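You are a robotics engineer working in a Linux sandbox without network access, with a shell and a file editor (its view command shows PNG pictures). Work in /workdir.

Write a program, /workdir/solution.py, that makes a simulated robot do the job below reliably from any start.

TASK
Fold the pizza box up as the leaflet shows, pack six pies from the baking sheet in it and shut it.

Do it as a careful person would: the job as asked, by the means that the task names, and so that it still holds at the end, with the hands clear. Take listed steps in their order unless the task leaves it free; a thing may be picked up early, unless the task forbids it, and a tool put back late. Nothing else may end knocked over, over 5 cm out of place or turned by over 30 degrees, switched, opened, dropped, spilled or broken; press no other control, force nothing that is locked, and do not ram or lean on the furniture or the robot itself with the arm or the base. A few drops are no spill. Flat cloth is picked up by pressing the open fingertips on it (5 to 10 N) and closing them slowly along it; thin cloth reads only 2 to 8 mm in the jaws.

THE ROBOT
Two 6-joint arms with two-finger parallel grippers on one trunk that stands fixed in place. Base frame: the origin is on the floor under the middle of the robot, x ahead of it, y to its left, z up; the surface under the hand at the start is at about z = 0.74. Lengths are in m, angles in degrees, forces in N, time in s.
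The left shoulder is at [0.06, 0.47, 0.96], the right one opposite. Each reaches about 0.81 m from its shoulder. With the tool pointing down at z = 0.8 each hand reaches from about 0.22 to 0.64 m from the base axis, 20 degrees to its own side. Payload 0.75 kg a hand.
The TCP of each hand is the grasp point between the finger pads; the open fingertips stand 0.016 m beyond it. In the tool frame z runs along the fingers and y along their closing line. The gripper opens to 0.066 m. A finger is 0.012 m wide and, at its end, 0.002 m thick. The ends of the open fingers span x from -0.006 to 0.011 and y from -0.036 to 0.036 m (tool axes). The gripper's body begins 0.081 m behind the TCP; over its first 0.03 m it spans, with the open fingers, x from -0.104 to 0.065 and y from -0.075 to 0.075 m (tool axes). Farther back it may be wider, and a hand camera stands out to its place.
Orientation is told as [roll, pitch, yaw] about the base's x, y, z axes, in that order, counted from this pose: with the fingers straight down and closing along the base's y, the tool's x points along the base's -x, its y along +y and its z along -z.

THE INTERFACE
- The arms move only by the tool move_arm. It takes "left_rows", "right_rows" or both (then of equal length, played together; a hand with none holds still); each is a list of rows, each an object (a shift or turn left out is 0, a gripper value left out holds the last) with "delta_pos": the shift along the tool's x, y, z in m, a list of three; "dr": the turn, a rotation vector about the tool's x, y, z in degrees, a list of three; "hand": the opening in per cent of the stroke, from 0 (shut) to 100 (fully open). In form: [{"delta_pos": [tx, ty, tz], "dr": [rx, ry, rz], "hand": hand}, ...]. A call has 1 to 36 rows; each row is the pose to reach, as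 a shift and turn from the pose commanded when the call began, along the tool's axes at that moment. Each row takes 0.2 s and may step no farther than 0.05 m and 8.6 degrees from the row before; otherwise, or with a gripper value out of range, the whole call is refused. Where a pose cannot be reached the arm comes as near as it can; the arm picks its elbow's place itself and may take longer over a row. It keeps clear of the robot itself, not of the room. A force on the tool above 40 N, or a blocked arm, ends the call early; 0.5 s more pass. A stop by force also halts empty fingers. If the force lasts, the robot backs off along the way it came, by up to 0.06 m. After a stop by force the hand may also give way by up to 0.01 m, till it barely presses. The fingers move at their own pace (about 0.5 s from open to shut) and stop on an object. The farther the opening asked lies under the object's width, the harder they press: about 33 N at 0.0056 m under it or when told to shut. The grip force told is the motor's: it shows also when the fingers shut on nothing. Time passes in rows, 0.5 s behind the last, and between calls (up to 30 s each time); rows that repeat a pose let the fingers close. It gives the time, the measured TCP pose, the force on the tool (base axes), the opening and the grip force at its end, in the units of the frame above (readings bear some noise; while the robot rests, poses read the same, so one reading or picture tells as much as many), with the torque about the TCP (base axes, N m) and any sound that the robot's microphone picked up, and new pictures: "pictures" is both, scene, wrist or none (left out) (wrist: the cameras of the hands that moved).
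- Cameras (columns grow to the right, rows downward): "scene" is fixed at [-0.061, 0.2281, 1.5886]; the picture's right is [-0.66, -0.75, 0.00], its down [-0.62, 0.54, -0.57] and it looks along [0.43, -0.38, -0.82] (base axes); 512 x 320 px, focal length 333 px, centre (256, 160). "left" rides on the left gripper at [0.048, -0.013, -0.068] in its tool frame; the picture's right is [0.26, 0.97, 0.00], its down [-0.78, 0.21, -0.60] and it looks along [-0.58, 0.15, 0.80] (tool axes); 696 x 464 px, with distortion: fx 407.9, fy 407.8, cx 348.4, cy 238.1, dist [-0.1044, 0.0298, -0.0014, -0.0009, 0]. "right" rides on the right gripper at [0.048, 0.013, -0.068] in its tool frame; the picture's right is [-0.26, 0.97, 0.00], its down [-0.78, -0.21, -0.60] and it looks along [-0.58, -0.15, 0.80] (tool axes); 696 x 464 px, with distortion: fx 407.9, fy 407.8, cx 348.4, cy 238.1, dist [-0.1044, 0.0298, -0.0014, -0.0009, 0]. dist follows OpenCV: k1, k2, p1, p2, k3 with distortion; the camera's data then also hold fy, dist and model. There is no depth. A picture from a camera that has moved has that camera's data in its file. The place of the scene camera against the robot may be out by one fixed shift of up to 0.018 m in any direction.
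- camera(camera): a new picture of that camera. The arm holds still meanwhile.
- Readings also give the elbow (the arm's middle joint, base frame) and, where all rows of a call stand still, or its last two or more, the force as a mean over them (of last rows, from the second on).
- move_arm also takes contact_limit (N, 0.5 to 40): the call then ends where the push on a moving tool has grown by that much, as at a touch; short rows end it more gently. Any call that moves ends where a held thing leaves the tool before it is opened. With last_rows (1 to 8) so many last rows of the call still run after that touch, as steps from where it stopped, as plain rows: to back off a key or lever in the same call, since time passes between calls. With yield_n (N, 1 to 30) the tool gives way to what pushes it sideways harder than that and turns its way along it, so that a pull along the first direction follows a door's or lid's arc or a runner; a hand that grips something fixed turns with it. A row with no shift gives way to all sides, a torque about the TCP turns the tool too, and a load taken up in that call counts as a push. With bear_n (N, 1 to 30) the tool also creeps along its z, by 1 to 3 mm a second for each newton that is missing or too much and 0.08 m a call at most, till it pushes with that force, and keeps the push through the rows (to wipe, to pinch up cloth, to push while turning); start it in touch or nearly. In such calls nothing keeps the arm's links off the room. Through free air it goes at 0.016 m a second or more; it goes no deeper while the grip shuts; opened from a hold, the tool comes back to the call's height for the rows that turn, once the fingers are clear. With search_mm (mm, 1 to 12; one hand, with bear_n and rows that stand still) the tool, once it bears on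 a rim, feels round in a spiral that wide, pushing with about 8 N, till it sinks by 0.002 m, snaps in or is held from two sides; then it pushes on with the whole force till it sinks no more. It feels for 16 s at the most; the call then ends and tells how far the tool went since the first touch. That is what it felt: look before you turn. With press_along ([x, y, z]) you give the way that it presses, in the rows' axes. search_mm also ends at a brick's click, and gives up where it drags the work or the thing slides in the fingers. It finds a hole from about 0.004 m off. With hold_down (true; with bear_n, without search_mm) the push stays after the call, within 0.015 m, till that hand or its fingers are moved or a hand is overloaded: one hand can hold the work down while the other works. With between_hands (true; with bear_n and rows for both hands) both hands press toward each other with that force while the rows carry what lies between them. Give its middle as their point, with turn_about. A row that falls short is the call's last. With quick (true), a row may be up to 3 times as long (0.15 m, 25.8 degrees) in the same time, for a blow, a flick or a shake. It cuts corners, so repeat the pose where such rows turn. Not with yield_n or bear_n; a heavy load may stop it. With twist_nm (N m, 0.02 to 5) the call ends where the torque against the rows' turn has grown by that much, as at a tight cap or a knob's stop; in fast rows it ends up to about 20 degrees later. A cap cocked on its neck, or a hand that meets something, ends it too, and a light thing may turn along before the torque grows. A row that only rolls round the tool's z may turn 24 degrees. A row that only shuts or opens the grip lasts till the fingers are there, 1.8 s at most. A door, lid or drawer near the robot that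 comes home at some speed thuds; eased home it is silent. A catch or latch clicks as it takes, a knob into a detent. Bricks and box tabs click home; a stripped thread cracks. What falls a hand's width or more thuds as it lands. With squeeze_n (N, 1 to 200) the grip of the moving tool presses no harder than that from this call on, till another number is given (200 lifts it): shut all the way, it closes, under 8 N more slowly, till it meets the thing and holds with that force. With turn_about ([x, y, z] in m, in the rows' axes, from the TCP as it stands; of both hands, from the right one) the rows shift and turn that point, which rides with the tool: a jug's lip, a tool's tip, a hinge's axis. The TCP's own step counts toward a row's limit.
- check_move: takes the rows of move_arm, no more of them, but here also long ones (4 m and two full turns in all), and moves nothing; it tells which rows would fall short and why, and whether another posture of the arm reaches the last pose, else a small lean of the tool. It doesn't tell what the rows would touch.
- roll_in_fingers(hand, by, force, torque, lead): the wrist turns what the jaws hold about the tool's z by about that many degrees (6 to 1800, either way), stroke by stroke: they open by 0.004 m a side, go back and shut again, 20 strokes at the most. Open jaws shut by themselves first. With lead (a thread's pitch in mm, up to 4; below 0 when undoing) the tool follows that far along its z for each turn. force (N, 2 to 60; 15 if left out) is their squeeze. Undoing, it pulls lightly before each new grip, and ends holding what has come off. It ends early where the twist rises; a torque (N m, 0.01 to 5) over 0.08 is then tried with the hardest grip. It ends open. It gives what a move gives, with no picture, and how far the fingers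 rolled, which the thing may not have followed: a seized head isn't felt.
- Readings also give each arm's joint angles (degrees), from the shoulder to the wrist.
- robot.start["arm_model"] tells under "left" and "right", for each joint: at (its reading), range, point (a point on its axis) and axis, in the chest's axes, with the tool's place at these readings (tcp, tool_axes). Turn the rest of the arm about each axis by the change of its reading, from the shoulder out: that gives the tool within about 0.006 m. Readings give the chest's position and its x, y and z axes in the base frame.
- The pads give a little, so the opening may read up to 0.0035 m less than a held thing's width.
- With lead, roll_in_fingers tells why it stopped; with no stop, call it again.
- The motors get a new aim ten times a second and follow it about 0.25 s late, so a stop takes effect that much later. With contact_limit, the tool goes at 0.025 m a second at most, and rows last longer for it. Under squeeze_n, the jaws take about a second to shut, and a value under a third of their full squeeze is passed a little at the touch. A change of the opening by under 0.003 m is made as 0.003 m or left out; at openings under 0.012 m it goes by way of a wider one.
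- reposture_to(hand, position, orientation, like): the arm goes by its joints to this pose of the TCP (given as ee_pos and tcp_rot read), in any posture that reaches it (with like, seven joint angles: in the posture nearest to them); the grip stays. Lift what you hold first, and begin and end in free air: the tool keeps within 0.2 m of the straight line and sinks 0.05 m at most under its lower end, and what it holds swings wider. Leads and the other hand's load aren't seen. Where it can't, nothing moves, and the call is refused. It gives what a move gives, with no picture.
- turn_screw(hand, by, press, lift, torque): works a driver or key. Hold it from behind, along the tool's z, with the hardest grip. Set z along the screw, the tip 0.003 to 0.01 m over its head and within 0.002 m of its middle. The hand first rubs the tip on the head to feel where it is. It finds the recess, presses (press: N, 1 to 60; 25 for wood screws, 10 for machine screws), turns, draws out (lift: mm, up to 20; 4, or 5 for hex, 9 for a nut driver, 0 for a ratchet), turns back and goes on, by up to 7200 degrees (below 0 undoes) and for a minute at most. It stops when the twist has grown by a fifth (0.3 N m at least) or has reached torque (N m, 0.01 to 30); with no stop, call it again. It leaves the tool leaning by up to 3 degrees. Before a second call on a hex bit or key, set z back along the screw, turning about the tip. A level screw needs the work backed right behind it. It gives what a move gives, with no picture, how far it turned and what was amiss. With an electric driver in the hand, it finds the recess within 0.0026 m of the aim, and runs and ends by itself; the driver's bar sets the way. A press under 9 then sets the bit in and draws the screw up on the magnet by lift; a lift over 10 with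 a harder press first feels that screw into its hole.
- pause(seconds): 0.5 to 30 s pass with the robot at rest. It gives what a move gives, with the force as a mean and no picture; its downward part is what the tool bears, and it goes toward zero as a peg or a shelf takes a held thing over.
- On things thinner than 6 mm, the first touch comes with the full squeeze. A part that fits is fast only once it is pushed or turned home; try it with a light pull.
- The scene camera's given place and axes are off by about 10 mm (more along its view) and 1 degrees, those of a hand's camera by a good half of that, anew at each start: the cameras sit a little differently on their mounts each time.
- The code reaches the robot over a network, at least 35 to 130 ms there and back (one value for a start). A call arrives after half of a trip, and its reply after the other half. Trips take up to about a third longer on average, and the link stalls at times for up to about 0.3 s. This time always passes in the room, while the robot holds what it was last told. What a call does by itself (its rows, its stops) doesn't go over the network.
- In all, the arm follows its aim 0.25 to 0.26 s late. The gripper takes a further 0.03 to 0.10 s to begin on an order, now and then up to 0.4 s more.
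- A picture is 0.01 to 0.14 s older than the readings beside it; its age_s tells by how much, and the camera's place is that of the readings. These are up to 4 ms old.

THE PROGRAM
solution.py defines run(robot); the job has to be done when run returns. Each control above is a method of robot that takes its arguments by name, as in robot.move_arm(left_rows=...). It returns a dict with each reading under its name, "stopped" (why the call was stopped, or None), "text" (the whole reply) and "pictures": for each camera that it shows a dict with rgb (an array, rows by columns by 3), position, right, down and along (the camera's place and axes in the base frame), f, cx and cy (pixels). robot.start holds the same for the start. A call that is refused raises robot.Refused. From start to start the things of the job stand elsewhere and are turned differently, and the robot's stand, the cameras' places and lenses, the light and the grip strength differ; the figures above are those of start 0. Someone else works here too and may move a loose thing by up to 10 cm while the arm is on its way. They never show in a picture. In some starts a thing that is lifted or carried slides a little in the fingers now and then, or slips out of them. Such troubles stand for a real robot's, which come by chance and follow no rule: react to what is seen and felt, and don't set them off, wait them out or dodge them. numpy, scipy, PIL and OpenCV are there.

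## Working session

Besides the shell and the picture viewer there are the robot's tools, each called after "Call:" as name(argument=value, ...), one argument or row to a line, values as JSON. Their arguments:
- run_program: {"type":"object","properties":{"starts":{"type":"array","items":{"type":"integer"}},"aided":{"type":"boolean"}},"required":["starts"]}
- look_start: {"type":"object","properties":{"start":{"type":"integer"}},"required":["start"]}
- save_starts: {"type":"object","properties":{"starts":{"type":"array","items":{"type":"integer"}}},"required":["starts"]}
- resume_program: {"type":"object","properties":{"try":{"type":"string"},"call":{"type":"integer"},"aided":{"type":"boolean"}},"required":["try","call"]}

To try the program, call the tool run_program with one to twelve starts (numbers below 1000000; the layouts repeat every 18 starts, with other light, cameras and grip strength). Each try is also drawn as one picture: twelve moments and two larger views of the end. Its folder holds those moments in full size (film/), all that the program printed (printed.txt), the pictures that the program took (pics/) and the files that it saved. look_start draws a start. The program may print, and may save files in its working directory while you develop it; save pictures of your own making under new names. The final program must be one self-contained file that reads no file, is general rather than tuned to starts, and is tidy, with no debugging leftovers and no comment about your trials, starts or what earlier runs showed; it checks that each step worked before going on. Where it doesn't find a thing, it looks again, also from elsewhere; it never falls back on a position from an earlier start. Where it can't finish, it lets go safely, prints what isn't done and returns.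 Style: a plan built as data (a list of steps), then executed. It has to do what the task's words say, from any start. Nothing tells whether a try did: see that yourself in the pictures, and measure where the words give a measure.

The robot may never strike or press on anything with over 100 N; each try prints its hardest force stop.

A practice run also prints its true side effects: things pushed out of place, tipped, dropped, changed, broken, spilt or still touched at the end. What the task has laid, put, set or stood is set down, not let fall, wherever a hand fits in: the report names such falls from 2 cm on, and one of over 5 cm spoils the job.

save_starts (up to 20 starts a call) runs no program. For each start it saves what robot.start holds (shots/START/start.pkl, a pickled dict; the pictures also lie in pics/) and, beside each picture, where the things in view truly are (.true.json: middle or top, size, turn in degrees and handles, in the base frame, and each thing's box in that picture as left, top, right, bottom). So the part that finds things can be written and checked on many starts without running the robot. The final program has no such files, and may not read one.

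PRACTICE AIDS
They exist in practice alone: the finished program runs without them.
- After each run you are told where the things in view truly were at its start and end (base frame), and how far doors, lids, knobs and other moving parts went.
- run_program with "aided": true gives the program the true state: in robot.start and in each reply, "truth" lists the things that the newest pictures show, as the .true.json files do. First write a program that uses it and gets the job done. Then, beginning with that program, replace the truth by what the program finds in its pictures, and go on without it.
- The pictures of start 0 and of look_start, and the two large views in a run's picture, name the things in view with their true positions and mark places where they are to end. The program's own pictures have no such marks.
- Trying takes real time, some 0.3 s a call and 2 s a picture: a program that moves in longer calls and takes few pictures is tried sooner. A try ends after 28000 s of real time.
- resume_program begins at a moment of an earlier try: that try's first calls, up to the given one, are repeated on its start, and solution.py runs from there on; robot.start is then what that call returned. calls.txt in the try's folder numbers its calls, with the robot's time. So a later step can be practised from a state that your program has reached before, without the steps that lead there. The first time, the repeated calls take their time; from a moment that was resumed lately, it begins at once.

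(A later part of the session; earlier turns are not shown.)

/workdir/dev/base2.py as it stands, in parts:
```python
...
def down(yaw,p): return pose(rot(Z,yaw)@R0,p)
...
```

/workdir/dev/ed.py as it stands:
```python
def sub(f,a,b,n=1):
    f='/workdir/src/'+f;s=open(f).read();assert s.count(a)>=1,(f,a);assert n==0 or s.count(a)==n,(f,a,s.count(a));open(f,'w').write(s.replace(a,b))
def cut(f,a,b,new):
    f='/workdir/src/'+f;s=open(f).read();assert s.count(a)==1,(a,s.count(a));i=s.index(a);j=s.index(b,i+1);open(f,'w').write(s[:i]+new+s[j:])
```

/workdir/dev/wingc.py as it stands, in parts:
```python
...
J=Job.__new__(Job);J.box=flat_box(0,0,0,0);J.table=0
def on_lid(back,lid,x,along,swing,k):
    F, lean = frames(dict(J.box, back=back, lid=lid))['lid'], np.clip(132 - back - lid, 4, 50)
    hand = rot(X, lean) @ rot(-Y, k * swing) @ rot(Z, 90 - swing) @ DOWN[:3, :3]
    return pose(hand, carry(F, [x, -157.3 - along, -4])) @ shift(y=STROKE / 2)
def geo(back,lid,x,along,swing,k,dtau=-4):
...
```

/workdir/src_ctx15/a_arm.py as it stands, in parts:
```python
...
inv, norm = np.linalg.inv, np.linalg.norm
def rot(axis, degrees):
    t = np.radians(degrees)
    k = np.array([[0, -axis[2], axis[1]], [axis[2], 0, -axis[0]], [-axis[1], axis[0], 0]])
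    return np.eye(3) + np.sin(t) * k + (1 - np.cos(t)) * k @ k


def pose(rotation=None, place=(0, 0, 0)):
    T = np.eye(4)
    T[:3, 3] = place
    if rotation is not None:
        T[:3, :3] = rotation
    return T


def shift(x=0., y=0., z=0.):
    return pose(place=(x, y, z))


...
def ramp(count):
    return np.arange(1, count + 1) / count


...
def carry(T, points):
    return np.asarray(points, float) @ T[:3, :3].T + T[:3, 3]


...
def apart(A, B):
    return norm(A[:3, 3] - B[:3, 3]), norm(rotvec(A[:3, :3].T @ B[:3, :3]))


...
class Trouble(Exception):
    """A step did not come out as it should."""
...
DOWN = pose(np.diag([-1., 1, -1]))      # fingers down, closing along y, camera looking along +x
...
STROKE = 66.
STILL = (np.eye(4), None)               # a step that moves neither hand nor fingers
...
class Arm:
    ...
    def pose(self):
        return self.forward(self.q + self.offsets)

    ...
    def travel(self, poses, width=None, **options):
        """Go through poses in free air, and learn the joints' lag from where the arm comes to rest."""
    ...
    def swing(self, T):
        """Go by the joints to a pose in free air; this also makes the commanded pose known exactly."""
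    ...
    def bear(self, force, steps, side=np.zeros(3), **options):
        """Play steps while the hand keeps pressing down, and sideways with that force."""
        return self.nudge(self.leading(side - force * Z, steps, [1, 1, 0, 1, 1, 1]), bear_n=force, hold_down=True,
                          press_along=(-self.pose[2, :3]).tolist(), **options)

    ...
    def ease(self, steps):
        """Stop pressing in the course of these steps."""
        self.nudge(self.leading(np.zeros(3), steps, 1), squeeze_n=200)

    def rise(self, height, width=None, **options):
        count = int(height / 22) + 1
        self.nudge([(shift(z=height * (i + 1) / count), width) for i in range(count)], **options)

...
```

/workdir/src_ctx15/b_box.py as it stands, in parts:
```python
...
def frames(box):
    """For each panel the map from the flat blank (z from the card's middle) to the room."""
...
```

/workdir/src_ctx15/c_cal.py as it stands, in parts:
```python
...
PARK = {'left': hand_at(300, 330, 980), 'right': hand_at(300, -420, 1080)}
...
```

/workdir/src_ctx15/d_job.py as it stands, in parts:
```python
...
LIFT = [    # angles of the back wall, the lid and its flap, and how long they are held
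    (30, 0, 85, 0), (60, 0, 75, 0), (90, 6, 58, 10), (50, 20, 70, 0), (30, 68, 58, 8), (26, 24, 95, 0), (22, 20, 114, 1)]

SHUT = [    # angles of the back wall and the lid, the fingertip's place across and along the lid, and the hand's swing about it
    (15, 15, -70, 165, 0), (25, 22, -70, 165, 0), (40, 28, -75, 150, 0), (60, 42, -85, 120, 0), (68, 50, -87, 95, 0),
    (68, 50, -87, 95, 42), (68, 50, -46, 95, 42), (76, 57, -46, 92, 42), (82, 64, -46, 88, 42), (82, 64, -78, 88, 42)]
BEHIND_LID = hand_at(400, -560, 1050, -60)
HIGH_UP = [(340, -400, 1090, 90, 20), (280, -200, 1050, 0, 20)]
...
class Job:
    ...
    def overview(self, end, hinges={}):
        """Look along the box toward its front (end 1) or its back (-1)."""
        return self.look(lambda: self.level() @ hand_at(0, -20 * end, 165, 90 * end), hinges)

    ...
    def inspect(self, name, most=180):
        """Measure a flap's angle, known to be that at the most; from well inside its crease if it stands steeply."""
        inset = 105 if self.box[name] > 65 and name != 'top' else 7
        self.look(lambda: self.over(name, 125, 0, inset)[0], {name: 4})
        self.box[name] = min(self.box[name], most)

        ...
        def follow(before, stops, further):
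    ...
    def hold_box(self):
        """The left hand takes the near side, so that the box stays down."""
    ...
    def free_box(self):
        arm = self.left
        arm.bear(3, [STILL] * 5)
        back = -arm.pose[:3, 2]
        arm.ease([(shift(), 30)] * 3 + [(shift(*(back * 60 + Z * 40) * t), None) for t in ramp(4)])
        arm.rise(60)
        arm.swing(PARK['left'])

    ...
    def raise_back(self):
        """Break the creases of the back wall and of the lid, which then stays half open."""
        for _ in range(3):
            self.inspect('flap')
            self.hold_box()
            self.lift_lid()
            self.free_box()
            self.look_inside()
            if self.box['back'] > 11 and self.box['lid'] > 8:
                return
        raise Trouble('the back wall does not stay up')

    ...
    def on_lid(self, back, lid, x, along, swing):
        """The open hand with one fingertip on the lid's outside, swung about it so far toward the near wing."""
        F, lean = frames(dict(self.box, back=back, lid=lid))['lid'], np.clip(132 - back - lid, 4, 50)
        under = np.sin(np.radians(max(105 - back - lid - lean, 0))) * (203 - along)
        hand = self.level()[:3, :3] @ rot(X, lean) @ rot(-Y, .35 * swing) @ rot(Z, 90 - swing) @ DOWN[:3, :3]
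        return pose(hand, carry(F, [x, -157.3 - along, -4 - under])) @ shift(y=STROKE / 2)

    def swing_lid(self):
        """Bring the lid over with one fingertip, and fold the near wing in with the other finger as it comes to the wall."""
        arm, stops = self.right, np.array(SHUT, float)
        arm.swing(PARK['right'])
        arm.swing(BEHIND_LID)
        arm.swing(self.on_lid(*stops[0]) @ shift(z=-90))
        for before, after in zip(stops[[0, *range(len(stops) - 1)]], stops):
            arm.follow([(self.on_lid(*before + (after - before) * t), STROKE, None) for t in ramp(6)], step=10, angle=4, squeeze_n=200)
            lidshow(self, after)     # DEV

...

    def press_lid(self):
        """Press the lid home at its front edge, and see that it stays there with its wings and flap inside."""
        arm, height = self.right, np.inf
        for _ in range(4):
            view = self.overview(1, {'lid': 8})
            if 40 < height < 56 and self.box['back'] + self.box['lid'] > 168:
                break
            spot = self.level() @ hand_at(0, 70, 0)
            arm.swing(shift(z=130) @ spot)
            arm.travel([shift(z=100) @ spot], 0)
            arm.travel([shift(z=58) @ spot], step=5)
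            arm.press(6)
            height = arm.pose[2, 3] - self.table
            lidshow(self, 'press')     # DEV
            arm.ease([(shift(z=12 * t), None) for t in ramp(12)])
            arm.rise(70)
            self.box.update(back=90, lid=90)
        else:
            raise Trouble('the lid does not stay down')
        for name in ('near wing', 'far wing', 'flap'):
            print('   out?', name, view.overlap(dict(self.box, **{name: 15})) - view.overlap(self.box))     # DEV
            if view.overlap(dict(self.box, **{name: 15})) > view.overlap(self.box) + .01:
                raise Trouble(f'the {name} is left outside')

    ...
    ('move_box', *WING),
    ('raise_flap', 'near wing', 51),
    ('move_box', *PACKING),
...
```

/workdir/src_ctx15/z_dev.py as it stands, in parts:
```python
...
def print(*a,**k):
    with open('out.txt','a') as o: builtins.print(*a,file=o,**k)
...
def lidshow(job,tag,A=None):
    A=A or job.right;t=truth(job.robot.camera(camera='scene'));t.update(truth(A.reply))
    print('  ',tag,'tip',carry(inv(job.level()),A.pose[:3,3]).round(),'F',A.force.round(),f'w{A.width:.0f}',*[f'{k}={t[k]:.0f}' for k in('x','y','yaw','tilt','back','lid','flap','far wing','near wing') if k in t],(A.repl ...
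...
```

```bash
cd /workdir/dev && python3 - <<'E'
from ed import *
f='d_job.py'
cut(f,"SHUT = [","BEHIND_LID",'''SHUT = [    # angles of the back wall and the lid, the fingertip's place across and along the lid, and the hand's swing about it
    (15, 15, -70, 165, 0), (25, 22, -70, 165, 0), (40, 28, -75, 140, 0), (58, 40, -78, 90, 0), (68, 50, -78, 85, 0),
    (68, 50, -78, 85, 23), (68, 50, -37, 85, 23), (80, 52, -37, 87, 23), (92, 55, -38, 89, 23), (92, 55, -68, 89, 23)]
''')
sub(f,"rot(-Y, .35 * swing)","rot(-Y, .75 * swing)")
sub(f,"(30, 68, 58, 8)","(30, 63, 60, 8)")
sub(f,"""            self.inspect('flap')
            self.hold_box()""","""            self.overview(-1)
            self.hold_box()""")
sub(f,"('raise_flap', 'near wing', 51)","('raise_flap', 'near wing', 52)")
cut(f,"    def swing_lid(self):","    def press_lid(self):",'''    def guide_lid(self, stops):
        """Take the fingertip on the lid through these stops. False where the lid jams."""
        arm, stops = self.right, np.array(stops, float)
        for before, after in zip(stops[[0, *range(len(stops) - 1)]], stops):
            path = [(self.on_lid(*before + (after - before) * t), STROKE, None) for t in ramp(6)]
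            free = arm.follow(path, step=10, angle=4, squeeze_n=200) and apart(arm.pose, path[-1][0])[0] < 17
            lidshow(self, after)     # DEV
            print('      lag', apart(arm.pose, path[-1][0])[0])     # DEV
            if not free:
                return False
        return True

    def lower_lid(self):
        """Press the lid straight down. False if it stops short."""
        arm = self.right
        arm.travel([shift(z=-40) @ arm.goal], step=5)
        for force in (4, 8):
            arm.bear(force, [STILL] * 6)
        lidshow(self, 'down')     # DEV
        height = arm.pose[2, 3] - self.table
        arm.ease([(shift(z=10 * t), None) for t in ramp(5)])
        arm.rise(100 if height < 70 else 15)
        return height < 70

    def shut_lid(self):
        """Bring the lid over with one fingertip, and fold the near wing in with the other finger as it comes to the wall."""
        arm, start = self.right, self.on_lid(*SHUT[0]) @ shift(z=-90)
        self.hold_box()
        for place in (PARK['right'], BEHIND_LID, start):
            arm.swing(place)
        over = self.guide_lid(SHUT)
        self.free_box()
        if not (over and self.lower_lid()):
            arm.swing(self.on_lid(*SHUT[5]))
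            self.guide_lid(SHUT[5::-1])
            arm.travel([start])
            raise Trouble('the lid does not go down')
        self.box.update({'back': 87, 'lid': 83, 'flap': 92, 'near wing': 90, 'far wing': 90})

''')
E
cat > /tmp/t.py <<'E'
import sys;sys.path.insert(0,'/workdir/dev')
from wingc import *
for b,l in((68,50),(80,52),(92,55)):
    print(b,l,*[f'{x}:'+geo(b,l,x,85,23,.75) for x in (-78,-66,-62,-56,-50,-44,-37,-32)])
for s in SHUT:
    T=J.on_lid(*s);print(s,T[:3,3].round(),carry(T,[0,-33,0]).round(),carry(T,[0,33,0]).round())
E
python3 /tmp/t.py; cd /workdir; ./build.sh exp/e1.py; cd dev; timeout 500 python3 fake.py; tail -5 /tmp/fk/out.txt; grep -h -A1 'lag' /tmp/fk/out.txt | head -3; cat fake.py | head -60
```

```text
68 50 -78:free -66:52(r39 h0 gap42) -62:57(r37 h0 gap38) -56:66(r34 h0 gap32) -50:76(r31 h0 gap26) -44:87(r30 h0 gap20) -37:100(r30 h0 gap13) -32:109(r31 h0 gap8)
80 52 -78:free -66:52(r39 h0 gap41) -62:57(r36 h0 gap37) -56:66(r33 h0 gap31) -50:76(r31 h0 gap25) -44:87(r30 h0 gap19) -37:100(r30 h0 gap12) -32:109(r31 h0 gap7)
92 55 -78:free -66:50(r37 h0 gap34) -62:55(r35 h0 gap30) -56:64(r32 h0 gap24) -50:75(r29 h0 gap18) -44:87(r28 h0 gap12) -37:101(r28 h0 gap5) -32:111(r29 h0 gap0)
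(15, 15, -70, 165, 0) [-103. -308.   80.] [ -70. -308.   80.] [-136. -308.   80.]
(25, 22, -70, 165, 0) [-103. -272.  137.] [ -70. -272.  137.] [-136. -272.  137.]
(40, 28, -75, 140, 0) [-108. -202.  162.] [ -75. -202.  162.] [-141. -202.  162.]
(58, 40, -78, 90, 0) [-111. -125.  134.] [ -78. -125.  134.] [-144. -125.  134.]
(68, 50, -78, 85, 0) [-111.  -89.  125.] [-78. -89. 125.] [-144.  -89.  125.]
(68, 50, -78, 85, 23) [-107.  -75.  120.] [-78. -89. 125.] [-136.  -60.  114.]
(68, 50, -37, 85, 23) [-66. -75. 120.] [-37. -89. 125.] [-95. -60. 114.]
(80, 52, -37, 87, 23) [-66. -47. 111.] [-37. -60. 119.] [-95. -33. 103.]
(92, 55, -38, 89, 23) [-67. -19.  96.] [-38. -32. 104.] [-96.  -5.  88.]
(92, 55, -68, 89, 23) [-97. -19.  96.] [-68. -32. 104.] [-126.   -5.   88.]
TROUBLE the lid does not stay down 593
      lag 0.41516436865583284
== press_lid @ 526 02:23
   again: the lid does not stay down
TROUBLE the lid does not stay down
== end @ 593
      lag 0.5426692898193447
      lag 0.6645659041238471
      lag 0.4078872412948521
# kinematic stand-in: checks the code paths and the reach, with stored pictures
from lib import *
import sys
exec(open('/workdir/solution.py').read())
import os;os.makedirs('/tmp/fk',exist_ok=True);os.chdir('/tmp/fk')
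class Robot:
    class Refused(Exception): pass
    def __init__(s):
        s.start=pickle.load(open('/workdir/shots/0/start.pkl','rb'));s.A={k:Arm(s,k) for k in('left','right')};s.r=dict(s.start,truth=[]);s.low=[]
    def put(s,side,T,w=None):
        A=s.A[side];q=A.inverse(T@TIP,A.q)
        if apart(A.forward(q),T@TIP)[0]>1 or (q<A.range[:,0]).any() or (q>A.range[:,1]).any() or q[2]<15: print('!! reach',side,T[:3,3],q)
        if abs(q-A.q).max()>25 and w!='j': print('!! jump',side,A.q,q)
        A.q=q;s.r=dict(s.r);s.r[side+'_ee_pos']=T[:3,3]/1000;s.r[side+'_tcp_rot']=Rot.from_matrix((T@DOWN)[:3,:3]).as_euler('xyz',degrees=True);s.r[side+'_joint angles']=np.insert(q,2,0)
        if w is not None and w!='j': s.r[side+'_gripper_width']=max(w*.00066,.002)
    def move_arm(s,**a):
        for side in s.A:
            rows=a.get(side+'_rows',[]);assert len(rows)<=36;T=s.A[side].forward(s.A[side].q)@inv(TIP);P=np.eye(4)
            for r in rows:
                D=twist(np.r_[r['dr'],np.array(r['delta_pos'])*1000]);f,t=apart(P,D);assert f<50 and t<8.6,(f,t);P=D;s.put(side,T@D,r.get('hand'))
        return s.r
    def reposture_to(s,hand,position,orientation,like):
        s.A[hand].q=np.array(like)[JOINTS];s.put(hand,pose(Rot.from_euler('xyz',orientation,degrees=True).as_matrix(),np.array(position)*1000)@DOWN,'j');return s.r
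    def pause(s,seconds): return s.r
    def camera(s,camera): return s.r
def survey(s): s.box=flat_box(468,-177,12);s.table=740
class V_:
    overlap=lambda s,b:0
def look(s,place,hinges={}): s.right.swing(place());return V_()
Robot.text=''
Job.survey=survey;Job.look=look;show=show if len(sys.argv)>1 else lambda *a:0
Job.find_box=lambda s,h:0;Job.pack=lambda s:0;Job.lock_front=lambda s:s.box.update(front=90,top=81,lip=98);lidshow=lambda *a:0
def raise_flap(s,n,rest,a=0):
    s.inspect(n);s.box[n]=13;s.pry(n,0);s.box[n]=60
    if a>100: s.overbend(n,a)
    s.fetch_box()
Job.raise_flap=raise_flap
if __name__=='__main__': run(Robot())
```

```bash
cd /workdir/dev && cat > /tmp/t.py <<'E'
import sys;sys.path.insert(0,'/workdir/dev')
from wingc import *
import wingc
def onl(back,lid,x,along,swing,k,L):
    F, lean = frames(dict(J.box, back=back, lid=lid))['lid'], np.clip(L - back - lid, 4, 50)
    under = np.sin(np.radians(max(105 - back - lid - lean, 0))) * (203 - along)
    hand = rot(X, lean) @ rot(-Y, k * swing) @ rot(Z, 90 - swing) @ DOWN[:3, :3]
    return pose(hand, carry(F, [x, -157.3 - along, -4-under])) @ shift(y=STROKE / 2)
def clear(s,k,L,d=-4):
    T=onl(*s,k,L);F=frames(dict(J.box,back=s[0],lid=s[1]+d))['lid']
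    F=shift(*(onl(*s,k,L)[:3,3]-onl(s[0],s[1]+d,*s[2:],k,L+d)[:3,3]))@F
    E=carry(inv(T)@F,[(x,-360.2,-1.5) for x in range(-97,98,4)])    # lid's tip in the hand frame
    r=[]
    for hx in((-108,61,75),(-108,61,25)):
        m=(E[:,0]>hx[0]-5)&(E[:,0]<hx[1])&(abs(E[:,1])<hx[2])
        r.append((-97-E[m,2]).max()*-1 if m.any() else 99)
    return np.round(r)
old=[(15, 15, -70, 165, 0), (25, 22, -70, 165, 0), (40, 28, -75, 150, 0), (60, 42, -85, 120, 0), (68, 50, -87, 95, 0),(68, 50, -87, 95, 42), (68, 50, -46, 95, 42), (76, 57, -46, 92, 42), (82, 64, -46, 88, 42)]
print('old',*[clear(s,.35,132) for s in old])
for L in(132,138): print(L,*[clear(s,.75,L) for s in SHUT])
E
python3 /tmp/t.py
```

```text
old [55. 55.] [60. 60.] [50. 50.] [33. 33.] [14. 14.] [14. 14.] [3. 7.] [ 7. 13.] [24. 35.]
132 [55. 55.] [60. 60.] [41. 41.] [10. 10.] [6. 6.] [4. 4.] [-8. -8.] [-1. -0.] [22. 28.] [31. 31.]
138 [55. 55.] [60. 60.] [41. 41.] [18. 18.] [14. 14.] [12. 12.] [-0.  2.] [1. 4.] [22. 28.] [31. 31.]
```

```bash
cd /workdir/dev && python3 - <<'E'
from ed import *
f='d_job.py'
sub(f,"(40, 28, -75, 140, 0), (58, 40, -78, 90, 0), (68, 50, -78, 85, 0),","(40, 28, -75, 145, 0), (58, 40, -78, 100, 0), (68, 50, -78, 93, 0),")
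sub(f,"(68, 50, -78, 85, 23), (68, 50, -37, 85, 23), (80, 52, -37, 87, 23), (92, 55, -38, 89, 23), (92, 55, -68, 89, 23)]","(68, 50, -78, 93, 24), (68, 50, -37, 93, 24), (80, 52, -37, 95, 24), (91, 55, -38, 96, 24), (91, 55, -68, 96, 24)]")
sub(f,"np.clip(132 - back - lid, 4, 50)","np.clip(138 - back - lid, 4, 50)")
E
sed -i 's/np.clip(132 - back/np.clip(138 - back/' wingc.py; python3 /tmp/t.py | tail -1; python3 - <<'E'
import sys;sys.path.insert(0,'/workdir/dev')
from wingc import *
for b,l in((68,50),(80,52),(91,55)):
    print(b,l,*[f'{x}:'+geo(b,l,x,93,24,.75) for x in (-78,-66,-62,-56,-50,-44,-37,-32)])
E
cd /workdir; ./build.sh exp/e1.py; cd dev; timeout 500 python3 fake.py; grep -c '!!' /tmp/fk/out.txt
```

```text
138 [55. 55.] [60. 60.] [45. 45.] [25. 25.] [20. 20.] [18. 18.] [5. 7.] [6. 9.] [24. 29.] [33. 33.]
68 50 -78:free -66:54(r39 h0 gap41) -62:59(r37 h0 gap37) -56:67(r34 h0 gap31) -50:77(r32 h0 gap25) -44:88(r31 h0 gap19) -37:101(r31 h0 gap12) -32:110(r32 h0 gap7)
80 52 -78:free -66:54(r39 h0 gap41) -62:59(r37 h0 gap37) -56:67(r34 h0 gap31) -50:77(r32 h0 gap25) -44:88(r31 h0 gap19) -37:101(r31 h0 gap12) -32:110(r32 h0 gap7)
91 55 -78:free -66:52(r38 h0 gap35) -62:57(r35 h0 gap31) -56:66(r32 h0 gap25) -50:77(r30 h0 gap19) -44:88(r29 h0 gap13) -37:102(r29 h0 gap6) -32:111(r31 h0 gap1)
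TROUBLE the lid does not stay down 593
0
```

Call:
run_program(
  starts=[91,92,93,97,98,99,102,103,104,105,106,107],
  aided=true,
)

```text
start 91: the program ran to its end; ended at 2687 s after 1307 calls; force stops 13, the hardest at 52 N; side effects: none; picture: runs/081_start91/film.png
truly, at the start (base frame, m): pizza box middle [0.398, -0.317, 0.741], turned 166.0 degrees; pie middle [0.398, 0.188, 0.755], turned 155.0 degrees; pizza box inside top [0.398, -0.318, 0.743], turned 166.0 degrees; pie middle [0.252, 0.074, 0.755], turned -20.0 degrees; pie middle [0.287, 0.149, 0.755], turned -57.0 degrees; pie middle [0.323, 0.224, 0.755], turned -94.0 degrees; pie middle [0.362, 0.113, 0.755], turned -168.0 degrees; baking sheet middle [0.325, 0.131, 0.744], turned 155.0 degrees; pizza box right front ear middle [0.306, -0.158, 0.741], turned to -0.0 degrees (shut 90.0, open 0.0); pizza box front wall middle [0.429, -0.188, 0.741], turned to -0.0 degrees (shut 90.0, open 0.0); pizza box wall top middle [0.436, -0.16, 0.741], turned to -0.0 degrees (shut 90.0, open 0.0); pizza box right side middle [0.274, -0.286, 0.741], turned to 0.0 degrees (shut 90.0, open 0.0); pizza box inner wall middle [0.443, -0.132, 0.741], turned to 0.0 degrees (shut 90.0, open 0.0); pizza box left front ear middle [0.553, -0.218, 0.741], turned to -0.0 degrees (shut 90.0, open 0.0); pizza box left side middle [0.521, -0.347, 0.741], turned to 0.0 degrees (shut 90.0, open 0.0); pizza box right back ear middle [0.243, -0.415, 0.741], turned to 0.0 degrees (shut 90.0, open 0.0)
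truly, at the end (base frame, m): pie middle [0.411, -0.188, 0.754], turned -174.0 degrees; pizza box lid flap middle [0.42, -0.08, 0.813], turned to 90.5 degrees (shut 90.0, open 0.0); pizza box lid middle [0.413, -0.183, 0.813], turned to 80.1 degrees (shut 90.0, open 0.0); pizza box wall top middle [0.42, -0.071, 0.792], turned to 95.1 degrees (shut 90.0, open 0.0); pizza box front wall middle [0.421, -0.068, 0.767], turned to 89.5 degrees (shut 90.0, open 0.0); pizza box right lid wing middle [0.316, -0.169, 0.794], turned to 87.9 degrees (shut 90.0, open 0.0); pizza box right side middle [0.312, -0.168, 0.767], turned to 89.8 degrees (shut 90.0, open 0.0); pizza box back wall middle [0.407, -0.282, 0.767], turned to 88.2 degrees (shut 90.0, open 0.0); baking sheet middle [0.325, 0.131, 0.744], turned 155.0 degrees; box leaflet middle [0.725, -0.309, 0.873], turned -104.0 degrees
truly, parts that move: pizza box right front ear turns from 90 (shut) to 0 (open) degrees: -0 at the start, -27.9 to 129.9 on the way, 89.6 at the end; pizza box front wall turns from 90 (shut) to 0 (open) degrees: -0 at the start, -0.1 to 95.1 on the way, 89.5 at the end; pizza box wall top turns from 90 (shut) to 0 (open) degrees: -0 at the start, -0.1 to 125.3 on the way, 95.1 at the end; pizza box right side turns from 90 (shut) to 0 (open) degrees: 0 at the start, 0 to 146.6 on the way, 89.8 at the end; pizza box inner wall turns from 90 (shut) to 0 (open) degrees: 0 at the start, -1.1 to 110 on the way, 97.9 at the end; pizza box left front ear turns from 90 (shut) to 0 (open) degrees: -0 at the start, -38.7 to 116 on the way, 89.6 at the end; pizza box left side turns from 90 (shut) to 0 (open) degrees: 0 at the start, 0 to 149.2 on the way, 91.4 at the end; pizza box right back ear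 turns from 90 (shut) to 0 (open) degrees: 0 at the start, -27.9 to 138.1 on the way, 89.5 at the end
TROUBLE the lid does not stay down 1307

start 92: the program ran to its end; ended at 2411 s after 1178 calls; force stops 2, the hardest at 40 N; side effects: none; picture: runs/081_start92/film.png
truly, at the start (base frame, m): pizza box middle [0.45, -0.35, 0.741], turned 167.0 degrees; pie middle [0.624, 0.153, 0.755], turned -25.0 degrees; pizza box inside top [0.449, -0.352, 0.743], turned 167.0 degrees; pie middle [0.46, 0.178, 0.755], turned -99.0 degrees; pie middle [0.447, 0.096, 0.755], turned 12.0 degrees; pie middle [0.542, 0.165, 0.755], turned -62.0 degrees; pie middle [0.611, 0.071, 0.755], turned 86.0 degrees; pie middle [0.529, 0.083, 0.755], turned 49.0 degrees; pizza box right front ear middle [0.356, -0.192, 0.741], turned to -0.0 degrees (shut 90.0, open 0.0); pizza box inner wall middle [0.493, -0.166, 0.741], turned to 0.0 degrees (shut 90.0, open 0.0); pizza box wall top middle [0.486, -0.193, 0.741], turned to -0.0 degrees (shut 90.0, open 0.0); pizza box front wall middle [0.48, -0.221, 0.741], turned to -0.0 degrees (shut 90.0, open 0.0); pizza box right side middle [0.326, -0.321, 0.741], turned to 0.0 degrees (shut 90.0, open 0.0); baking sheet middle [0.535, 0.124, 0.744], turned -99.0 degrees; pizza box left front ear middle [0.604, -0.25, 0.741], turned to -0.0 degrees (shut 90.0, open 0.0); pizza box right back ear middle [0.296, -0.45, 0.741], turned to 0.0 degrees (shut 90.0, open 0.0)
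truly, at the end (base frame, m): pizza box inside top [0.403, -0.234, 0.743], turned 178.0 degrees; pie middle [0.409, -0.211, 0.754], turned -150.0 degrees; pizza box back wall middle [0.4, -0.339, 0.767], turned to 90.4 degrees (shut 90.0, open 0.0); pizza box lid middle [0.403, -0.237, 0.789], turned to 91.7 degrees (shut 90.0, open 0.0); pizza box right side middle [0.302, -0.23, 0.767], turned to 89.9 degrees (shut 90.0, open 0.0); baking sheet middle [0.535, 0.124, 0.744], turned -99.0 degrees; pizza box left side middle [0.504, -0.235, 0.767], turned to 91.5 degrees (shut 90.0, open 0.0); pizza box wall top middle [0.406, -0.129, 0.793], turned to 81.1 degrees (shut 90.0, open 0.0); pizza box lid flap middle [0.406, -0.14, 0.765], turned to 99.7 degrees (shut 90.0, open 0.0); pizza box inner wall middle [0.406, -0.133, 0.768], turned to 98.0 degrees (shut 90.0, open 0.0); pizza box front wall middle [0.406, -0.126, 0.767], turned to 89.5 degrees (shut 90.0, open 0.0)
truly, parts that move: pizza box right front ear turns from 90 (shut) to 0 (open) degrees: -0 at the start, -63.7 to 132.2 on the way, 89.6 at the end; pizza box inner wall turns from 90 (shut) to 0 (open) degrees: 0 at the start, -1.1 to 109.6 on the way, 98 at the end; pizza box wall top turns from 90 (shut) to 0 (open) degrees: -0 at the start, -0 to 121.2 on the way, 81.1 at the end; pizza box front wall turns from 90 (shut) to 0 (open) degrees: -0 at the start, -0.1 to 94.7 on the way, 89.5 at the end; pizza box right side turns from 90 (shut) to 0 (open) degrees: 0 at the start, 0 to 156.6 on the way, 89.9 at the end; pizza box left front ear turns from 90 (shut) to 0 (open) degrees: -0 at the start, -58.8 to 115.6 on the way, 89.6 at the end; pizza box right back ear turns from 90 (shut) to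 0 (open) degrees: 0 at the start, -63.6 to 143.6 on the way, 86.7 at the end; pizza box back wall turns from 90 (shut) to 0 (open) degrees: -0 at the start, -0.2 to 90.6 on the way, 90.4 at the end

start 93: the program ran to its end; ended at 2197 s after 1086 calls; force stops 3, the hardest at 47 N; side effects: none; picture: runs/081_start93/film.png
truly, at the start (base frame, m): pizza box middle [0.329, -0.242, 0.741], turned -172.0 degrees; pie middle [0.443, 0.124, 0.755], turned 124.0 degrees; pizza box inside top [0.329, -0.244, 0.743], turned -172.0 degrees; pie middle [0.374, 0.078, 0.755], turned 161.0 degrees; pie middle [0.328, 0.148, 0.755], turned -88.0 degrees; pie middle [0.259, 0.102, 0.755], turned -51.0 degrees; pie middle [0.305, 0.032, 0.755], turned -162.0 degrees; pie middle [0.397, 0.194, 0.755], turned -125.0 degrees; pizza box left side middle [0.455, -0.224, 0.741], turned to 0.0 degrees (shut 90.0, open 0.0); pizza box left front ear middle [0.436, -0.093, 0.741], turned to -0.0 degrees (shut 90.0, open 0.0); pizza box front wall middle [0.31, -0.112, 0.741], turned to -0.0 degrees (shut 90.0, open 0.0); baking sheet middle [0.351, 0.113, 0.744], turned 124.0 degrees; pizza box left back ear middle [0.474, -0.354, 0.741], turned to 0.0 degrees (shut 90.0, open 0.0); pizza box back wall middle [0.348, -0.373, 0.741], turned to -0.0 degrees (shut 90.0, open 0.0); pizza box wall top middle [0.306, -0.083, 0.741], turned to -0.0 degrees (shut 90.0, open 0.0); pizza box inner wall middle [0.302, -0.055, 0.741], turned to 0.0 degrees (shut 90.0, open 0.0)
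truly, at the end (base frame, m): pizza box inside top [0.399, -0.234, 0.743], turned 179.0 degrees; pie middle [0.397, -0.216, 0.754], turned 117.0 degrees; baking sheet middle [0.351, 0.113, 0.744], turned 124.0 degrees; pizza box back wall middle [0.397, -0.339, 0.767], turned to 89.9 degrees (shut 90.0, open 0.0); pizza box lid middle [0.399, -0.237, 0.789], turned to 92.2 degrees (shut 90.0, open 0.0); pizza box right lid wing middle [0.301, -0.233, 0.768], turned to 87.9 degrees (shut 90.0, open 0.0); pizza box right side middle [0.297, -0.231, 0.767], turned to 89.4 degrees (shut 90.0, open 0.0); pizza box left side middle [0.499, -0.233, 0.767], turned to 91.5 degrees (shut 90.0, open 0.0); box leaflet middle [0.639, -0.427, 0.873], turned -86.0 degrees; pizza box wall top middle [0.4, -0.129, 0.793], turned to 83.0 degrees (shut 90.0, open 0.0); pizza box lid flap middle [0.4, -0.141, 0.764], turned to 102.2 degrees (shut 90.0, open 0.0); pizza box inner wall middle [0.4, -0.132, 0.768], turned to 96.2 degrees (shut 90.0, open 0.0); pizza box front wall middle [0.4, -0.125, 0.767], turned to 89.5 degrees (shut 90.0, open 0.0)
truly, parts that move: pizza box left side turns from 90 (shut) to 0 (open) degrees: 0 at the start, 0 to 154.9 on the way, 91.5 at the end; pizza box left front ear turns from 90 (shut) to 0 (open) degrees: -0 at the start, -59.4 to 125.5 on the way, 89.6 at the end; pizza box front wall turns from 90 (shut) to 0 (open) degrees: -0 at the start, -0.1 to 96 on the way, 89.5 at the end; pizza box left back ear turns from 90 (shut) to 0 (open) degrees: 0 at the start, -59.4 to 150.6 on the way, 89.9 at the end; pizza box back wall turns from 90 (shut) to 0 (open) degrees: -0 at the start, -0.3 to 90.5 on the way, 89.9 at the end; pizza box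 wall top turns from 90 (shut) to 0 (open) degrees: -0 at the start, -0 to 125.4 on the way, 83 at the end; pizza box inner wall turns from 90 (shut) to 0 (open) degrees: 0 at the start, -1.2 to 110.3 on the way, 96.2 at the end; pizza box right side turns from 90 (shut) to 0 (open) degrees: 0 at the start, 0 to 154.1 on the way, 89.4 at the end

start 97: the program ran to its end; ended at 2330 s after 1170 calls; force stops 1, the hardest at 40 N; side effects: none; picture: runs/081_start97/film.png
truly, at the start (base frame, m): pizza box middle [0.467, -0.282, 0.741], turned 166.0 degrees; pie middle [0.421, 0.079, 0.755], turned -76.0 degrees; pizza box inside top [0.467, -0.283, 0.743], turned 166.0 degrees; pie middle [0.501, 0.1, 0.755], turned -39.0 degrees; pie middle [0.602, 0.04, 0.755], turned 109.0 degrees; pie middle [0.441, -0.001, 0.755], turned 35.0 degrees; pie middle [0.582, 0.12, 0.755], turned -2.0 degrees; pie middle [0.522, 0.019, 0.755], turned 72.0 degrees; pizza box right front ear middle [0.377, -0.122, 0.741], turned to -0.0 degrees (shut 90.0, open 0.0); pizza box right side middle [0.344, -0.251, 0.741], turned to 0.0 degrees (shut 90.0, open 0.0); baking sheet middle [0.512, 0.06, 0.744], turned -76.0 degrees; pizza box front wall middle [0.5, -0.153, 0.741], turned to -0.0 degrees (shut 90.0, open 0.0); pizza box wall top middle [0.507, -0.125, 0.741], turned to -0.0 degrees (shut 90.0, open 0.0); pizza box inner wall middle [0.514, -0.098, 0.741], turned to 0.0 degrees (shut 90.0, open 0.0); pizza box right back ear middle [0.312, -0.378, 0.741], turned to 0.0 degrees (shut 90.0, open 0.0); pizza box back wall middle [0.435, -0.41, 0.741], turned to -0.0 degrees (shut 90.0, open 0.0)
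truly, at the end (base frame, m): pizza box inside top [0.399, -0.224, 0.743], turned -179.0 degrees; pie middle [0.402, -0.2, 0.754], turned -83.0 degrees; pizza box back wall middle [0.401, -0.329, 0.767], turned to 89.6 degrees (shut 90.0, open 0.0); pizza box lid middle [0.4, -0.228, 0.789], turned to 92.4 degrees (shut 90.0, open 0.0); pizza box right side middle [0.298, -0.224, 0.767], turned to 89.5 degrees (shut 90.0, open 0.0); pizza box left side middle [0.5, -0.221, 0.767], turned to 91.5 degrees (shut 90.0, open 0.0); baking sheet middle [0.512, 0.06, 0.744], turned -76.0 degrees; pizza box wall top middle [0.398, -0.119, 0.793], turned to 81.8 degrees (shut 90.0, open 0.0); pizza box lid flap middle [0.398, -0.131, 0.765], turned to 99.3 degrees (shut 90.0, open 0.0); pizza box inner wall middle [0.398, -0.123, 0.768], turned to 97.3 degrees (shut 90.0, open 0.0)
truly, parts that move: pizza box right front ear turns from 90 (shut) to 0 (open) degrees: -0 at the start, -34.6 to 124.9 on the way, 89.6 at the end; pizza box right side turns from 90 (shut) to 0 (open) degrees: 0 at the start, 0 to 149.8 on the way, 89.5 at the end; pizza box front wall turns from 90 (shut) to 0 (open) degrees: -0 at the start, -1 to 95.4 on the way, 89.5 at the end; pizza box wall top turns from 90 (shut) to 0 (open) degrees: -0 at the start, -0 to 137 on the way, 81.8 at the end; pizza box inner wall turns from 90 (shut) to 0 (open) degrees: 0 at the start, -1.2 to 107.7 on the way, 97.3 at the end; pizza box right back ear turns from 90 (shut) to 0 (open) degrees: 0 at the start, -35.2 to 139.5 on the way, 86 at the end; pizza box back wall turns from 90 (shut) to 0 (open) degrees: -0 at the start, -0.2 to 90.5 on the way, 89.6 at the end; pizza box right lid wing turns from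 90 (shut) to 0 (open) degrees: 0 at the start, 0 to 104.5 on the way, 87.9 at the end

start 98: the program ran to its end; ended at 2466 s after 1224 calls; force stops 1, the hardest at 41 N; side effects: none; picture: runs/081_start98/film.png
truly, at the start (base frame, m): pizza box middle [0.43, -0.295, 0.741], turned 166.0 degrees; pie middle [0.347, 0.051, 0.755], turned 63.0 degrees; pizza box inside top [0.43, -0.296, 0.743], turned 166.0 degrees; pie middle [0.264, 0.044, 0.755], turned 26.0 degrees; pie middle [0.257, 0.127, 0.755], turned -85.0 degrees; pie middle [0.423, 0.141, 0.755], turned -11.0 degrees; pie middle [0.34, 0.134, 0.755], turned -48.0 degrees; pie middle [0.429, 0.058, 0.755], turned 100.0 degrees; pizza box right front ear middle [0.34, -0.135, 0.741], turned to -0.0 degrees (shut 90.0, open 0.0); pizza box right side middle [0.307, -0.263, 0.741], turned to 0.0 degrees (shut 90.0, open 0.0); baking sheet middle [0.343, 0.092, 0.744], turned -85.0 degrees; pizza box front wall middle [0.463, -0.166, 0.741], turned to -0.0 degrees (shut 90.0, open 0.0); pizza box wall top middle [0.47, -0.138, 0.741], turned to -0.0 degrees (shut 90.0, open 0.0); pizza box inner wall middle [0.477, -0.111, 0.741], turned to 0.0 degrees (shut 90.0, open 0.0); pizza box right back ear middle [0.275, -0.391, 0.741], turned to 0.0 degrees (shut 90.0, open 0.0); pizza box back wall middle [0.398, -0.423, 0.741], turned to -0.0 degrees (shut 90.0, open 0.0)
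truly, at the end (base frame, m): pizza box inside top [0.405, -0.236, 0.743], turned 179.0 degrees; pie middle [0.405, -0.215, 0.754], turned -102.0 degrees; pizza box back wall middle [0.403, -0.341, 0.767], turned to 90.4 degrees (shut 90.0, open 0.0); baking sheet middle [0.343, 0.092, 0.744], turned -85.0 degrees; pizza box lid middle [0.405, -0.239, 0.789], turned to 91.7 degrees (shut 90.0, open 0.0); pizza box right lid wing middle [0.307, -0.235, 0.768], turned to 87.9 degrees (shut 90.0, open 0.0); pizza box right side middle [0.303, -0.233, 0.767], turned to 89.4 degrees (shut 90.0, open 0.0); pizza box left side middle [0.506, -0.236, 0.767], turned to 91.5 degrees (shut 90.0, open 0.0); pizza box wall top middle [0.407, -0.131, 0.793], turned to 82.3 degrees (shut 90.0, open 0.0); pizza box lid flap middle [0.406, -0.144, 0.765], turned to 103.2 degrees (shut 90.0, open 0.0); pizza box inner wall middle [0.406, -0.135, 0.768], turned to 96.9 degrees (shut 90.0, open 0.0); pizza box front wall middle [0.407, -0.128, 0.767], turned to 89.5 degrees (shut 90.0, open 0.0)
truly, parts that move: pizza box right front ear turns from 90 (shut) to 0 (open) degrees: -0 at the start, -27.9 to 132.4 on the way, 89.6 at the end; pizza box right side turns from 90 (shut) to 0 (open) degrees: 0 at the start, 0 to 146.7 on the way, 89.4 at the end; pizza box front wall turns from 90 (shut) to 0 (open) degrees: -0 at the start, -0.9 to 97.9 on the way, 89.5 at the end; pizza box wall top turns from 90 (shut) to 0 (open) degrees: -0 at the start, -0 to 125.3 on the way, 82.3 at the end; pizza box inner wall turns from 90 (shut) to 0 (open) degrees: 0 at the start, -1.4 to 106.2 on the way, 96.9 at the end; pizza box right back ear turns from 90 (shut) to 0 (open) degrees: 0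 at the start, -27.9 to 139.6 on the way, 88.8 at the end; pizza box back wall turns from 90 (shut) to 0 (open) degrees: -0 at the start, -0.2 to 90.5 on the way, 90.4 at the end; pizza box right lid wing turns from 90 (shut) to 0 (open) degrees: 0 at the start, 0 to 105.7 on the way, 87.9 at the end

start 99: the program ran to its end; ended at 776 s after 350 calls; force stops 0; side effects: pie box right front ear is still touched; picture: runs/081_start99/film.png
truly, at the start (base frame, m): pizza box middle [0.303, -0.294, 0.741], turned -169.0 degrees; pie middle [0.3, 0.109, 0.755], turned -171.0 degrees; pizza box inside top [0.303, -0.295, 0.743], turned -169.0 degrees; pie middle [0.265, 0.184, 0.755], turned -60.0 degrees; pie middle [0.34, 0.22, 0.755], turned -97.0 degrees; pie middle [0.375, 0.144, 0.755], turned 152.0 degrees; pie middle [0.415, 0.255, 0.755], turned -134.0 degrees; pie middle [0.451, 0.18, 0.755], turned 115.0 degrees; pizza box inner wall middle [0.267, -0.107, 0.741], turned to 0.0 degrees (shut 90.0, open 0.0); pizza box wall top middle [0.273, -0.135, 0.741], turned to -0.0 degrees (shut 90.0, open 0.0); pizza box front wall middle [0.278, -0.164, 0.741], turned to -0.0 degrees (shut 90.0, open 0.0); baking sheet middle [0.358, 0.182, 0.744], turned 115.0 degrees; pizza box left front ear middle [0.403, -0.14, 0.741], turned to -0.0 degrees (shut 90.0, open 0.0); pizza box left side middle [0.428, -0.27, 0.741], turned to 0.0 degrees (shut 90.0, open 0.0); pizza box right side middle [0.178, -0.317, 0.741], turned to 0.0 degrees (shut 90.0, open 0.0)
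truly, at the end (base frame, m): pizza box middle [0.334, -0.413, 0.795], turned -155.0 degrees; pie middle [0.3, 0.109, 0.755], turned -171.0 degrees; pizza box inside top [0.335, -0.414, 0.796], turned -155.0 degrees; pie middle [0.265, 0.184, 0.755], turned -60.0 degrees; pie middle [0.34, 0.22, 0.755], turned -97.0 degrees; pie middle [0.375, 0.144, 0.755], turned 152.0 degrees; pie middle [0.415, 0.255, 0.755], turned -134.0 degrees; pie middle [0.451, 0.18, 0.755], turned 115.0 degrees; pizza box inner wall middle [0.26, -0.242, 0.831], turned to 0.0 degrees (shut 90.0, open 0.0); pizza box wall top middle [0.271, -0.267, 0.825], turned to -0.0 degrees (shut 90.0, open 0.0); pizza box left front ear middle [0.369, -0.277, 0.839], turned to 64.0 degrees (shut 90.0, open 0.0); pizza box front wall middle [0.282, -0.293, 0.82], turned to 0.4 degrees (shut 90.0, open 0.0); pizza box right front ear middle [0.181, -0.347, 0.854], turned to -22.8 degrees (shut 90.0, open 0.0); baking sheet middle [0.358, 0.182, 0.744], turned 115.0 degrees; pizza box left side middle [0.436, -0.371, 0.808], turned to 73.4 degrees (shut 90.0, open 0.0); pizza box right side middle [0.242, -0.46, 0.831], turned to 79.6 degrees (shut 90.0, open 0.0)
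truly, parts that move: pizza box inner wall turns from 90 (shut) to 0 (open) degrees: 0 at the start, 0 to 0 on the way, 0 at the end; pizza box wall top turns from 90 (shut) to 0 (open) degrees: -0 at the start, -0 to -0 on the way, -0 at the end; pizza box front wall turns from 90 (shut) to 0 (open) degrees: -0 at the start, -0.1 to 0.4 on the way, 0.4 at the end; pizza box left front ear turns from 90 (shut) to 0 (open) degrees: -0 at the start, -49.2 to 122.7 on the way, 64 at the end; pizza box left side turns from 90 (shut) to 0 (open) degrees: 0 at the start, 0 to 152 on the way, 73.4 at the end; pizza box right side turns from 90 (shut) to 0 (open) degrees: 0 at the start, 0 to 154.5 on the way, 79.6 at the end; pizza box back wall turns from 90 (shut) to 0 (open) degrees: -0 at the start, -0.8 to 2.9 on the way, 2.9 at the end; pizza box left back ear turns from 90 (shut) to 0 (open) degrees: 0 at the start, -49.2 to 117.9 on the way, 68.7 at the end
TROUBLE the box is not found 350

start 102: the program ran to its end; ended at 2402 s after 1170 calls; force stops 3, the hardest at 40 N; side effects: none; picture: runs/081_start102/film.png
truly, at the start (base frame, m): pizza box middle [0.404, -0.238, 0.741], turned 160.0 degrees; pie middle [0.459, 0.137, 0.755], turned 134.0 degrees; pizza box inside top [0.404, -0.24, 0.743], turned 160.0 degrees; pie middle [0.342, 0.149, 0.755], turned -14.0 degrees; pie middle [0.33, 0.032, 0.755], turned 60.0 degrees; pie middle [0.278, 0.096, 0.755], turned -51.0 degrees; pie middle [0.394, 0.085, 0.755], turned 97.0 degrees; pie middle [0.406, 0.201, 0.755], turned 23.0 degrees; pizza box right front ear middle [0.331, -0.07, 0.741], turned to -0.0 degrees (shut 90.0, open 0.0); pizza box right side middle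 [0.285, -0.194, 0.741], turned to 0.0 degrees (shut 90.0, open 0.0); pizza box front wall middle [0.45, -0.114, 0.741], turned to -0.0 degrees (shut 90.0, open 0.0); pizza box wall top middle [0.46, -0.087, 0.741], turned to -0.0 degrees (shut 90.0, open 0.0); pizza box inner wall middle [0.47, -0.06, 0.741], turned to 0.0 degrees (shut 90.0, open 0.0); baking sheet middle [0.368, 0.117, 0.744], turned -51.0 degrees; pizza box right back ear middle [0.24, -0.318, 0.741], turned to 0.0 degrees (shut 90.0, open 0.0); pizza box back wall middle [0.359, -0.362, 0.741], turned to -0.0 degrees (shut 90.0, open 0.0)
truly, at the end (base frame, m): pizza box inside top [0.394, -0.241, 0.743], turned 178.0 degrees; pie middle [0.396, -0.22, 0.754], turned -60.0 degrees; baking sheet middle [0.368, 0.117, 0.744], turned -51.0 degrees; pizza box back wall middle [0.39, -0.346, 0.767], turned to 90.4 degrees (shut 90.0, open 0.0); pizza box lid middle [0.394, -0.244, 0.789], turned to 91.7 degrees (shut 90.0, open 0.0); pizza box right lid wing middle [0.296, -0.237, 0.768], turned to 88.0 degrees (shut 90.0, open 0.0); pizza box right side middle [0.293, -0.235, 0.767], turned to 89.8 degrees (shut 90.0, open 0.0); pizza box left side middle [0.495, -0.243, 0.767], turned to 91.4 degrees (shut 90.0, open 0.0); pizza box wall top middle [0.398, -0.136, 0.793], turned to 81.1 degrees (shut 90.0, open 0.0); pizza box lid flap middle [0.398, -0.147, 0.764], turned to 100.4 degrees (shut 90.0, open 0.0); pizza box inner wall middle [0.398, -0.14, 0.768], turned to 98.0 degrees (shut 90.0, open 0.0); pizza box front wall middle [0.398, -0.132, 0.767], turned to 89.5 degrees (shut 90.0, open 0.0)
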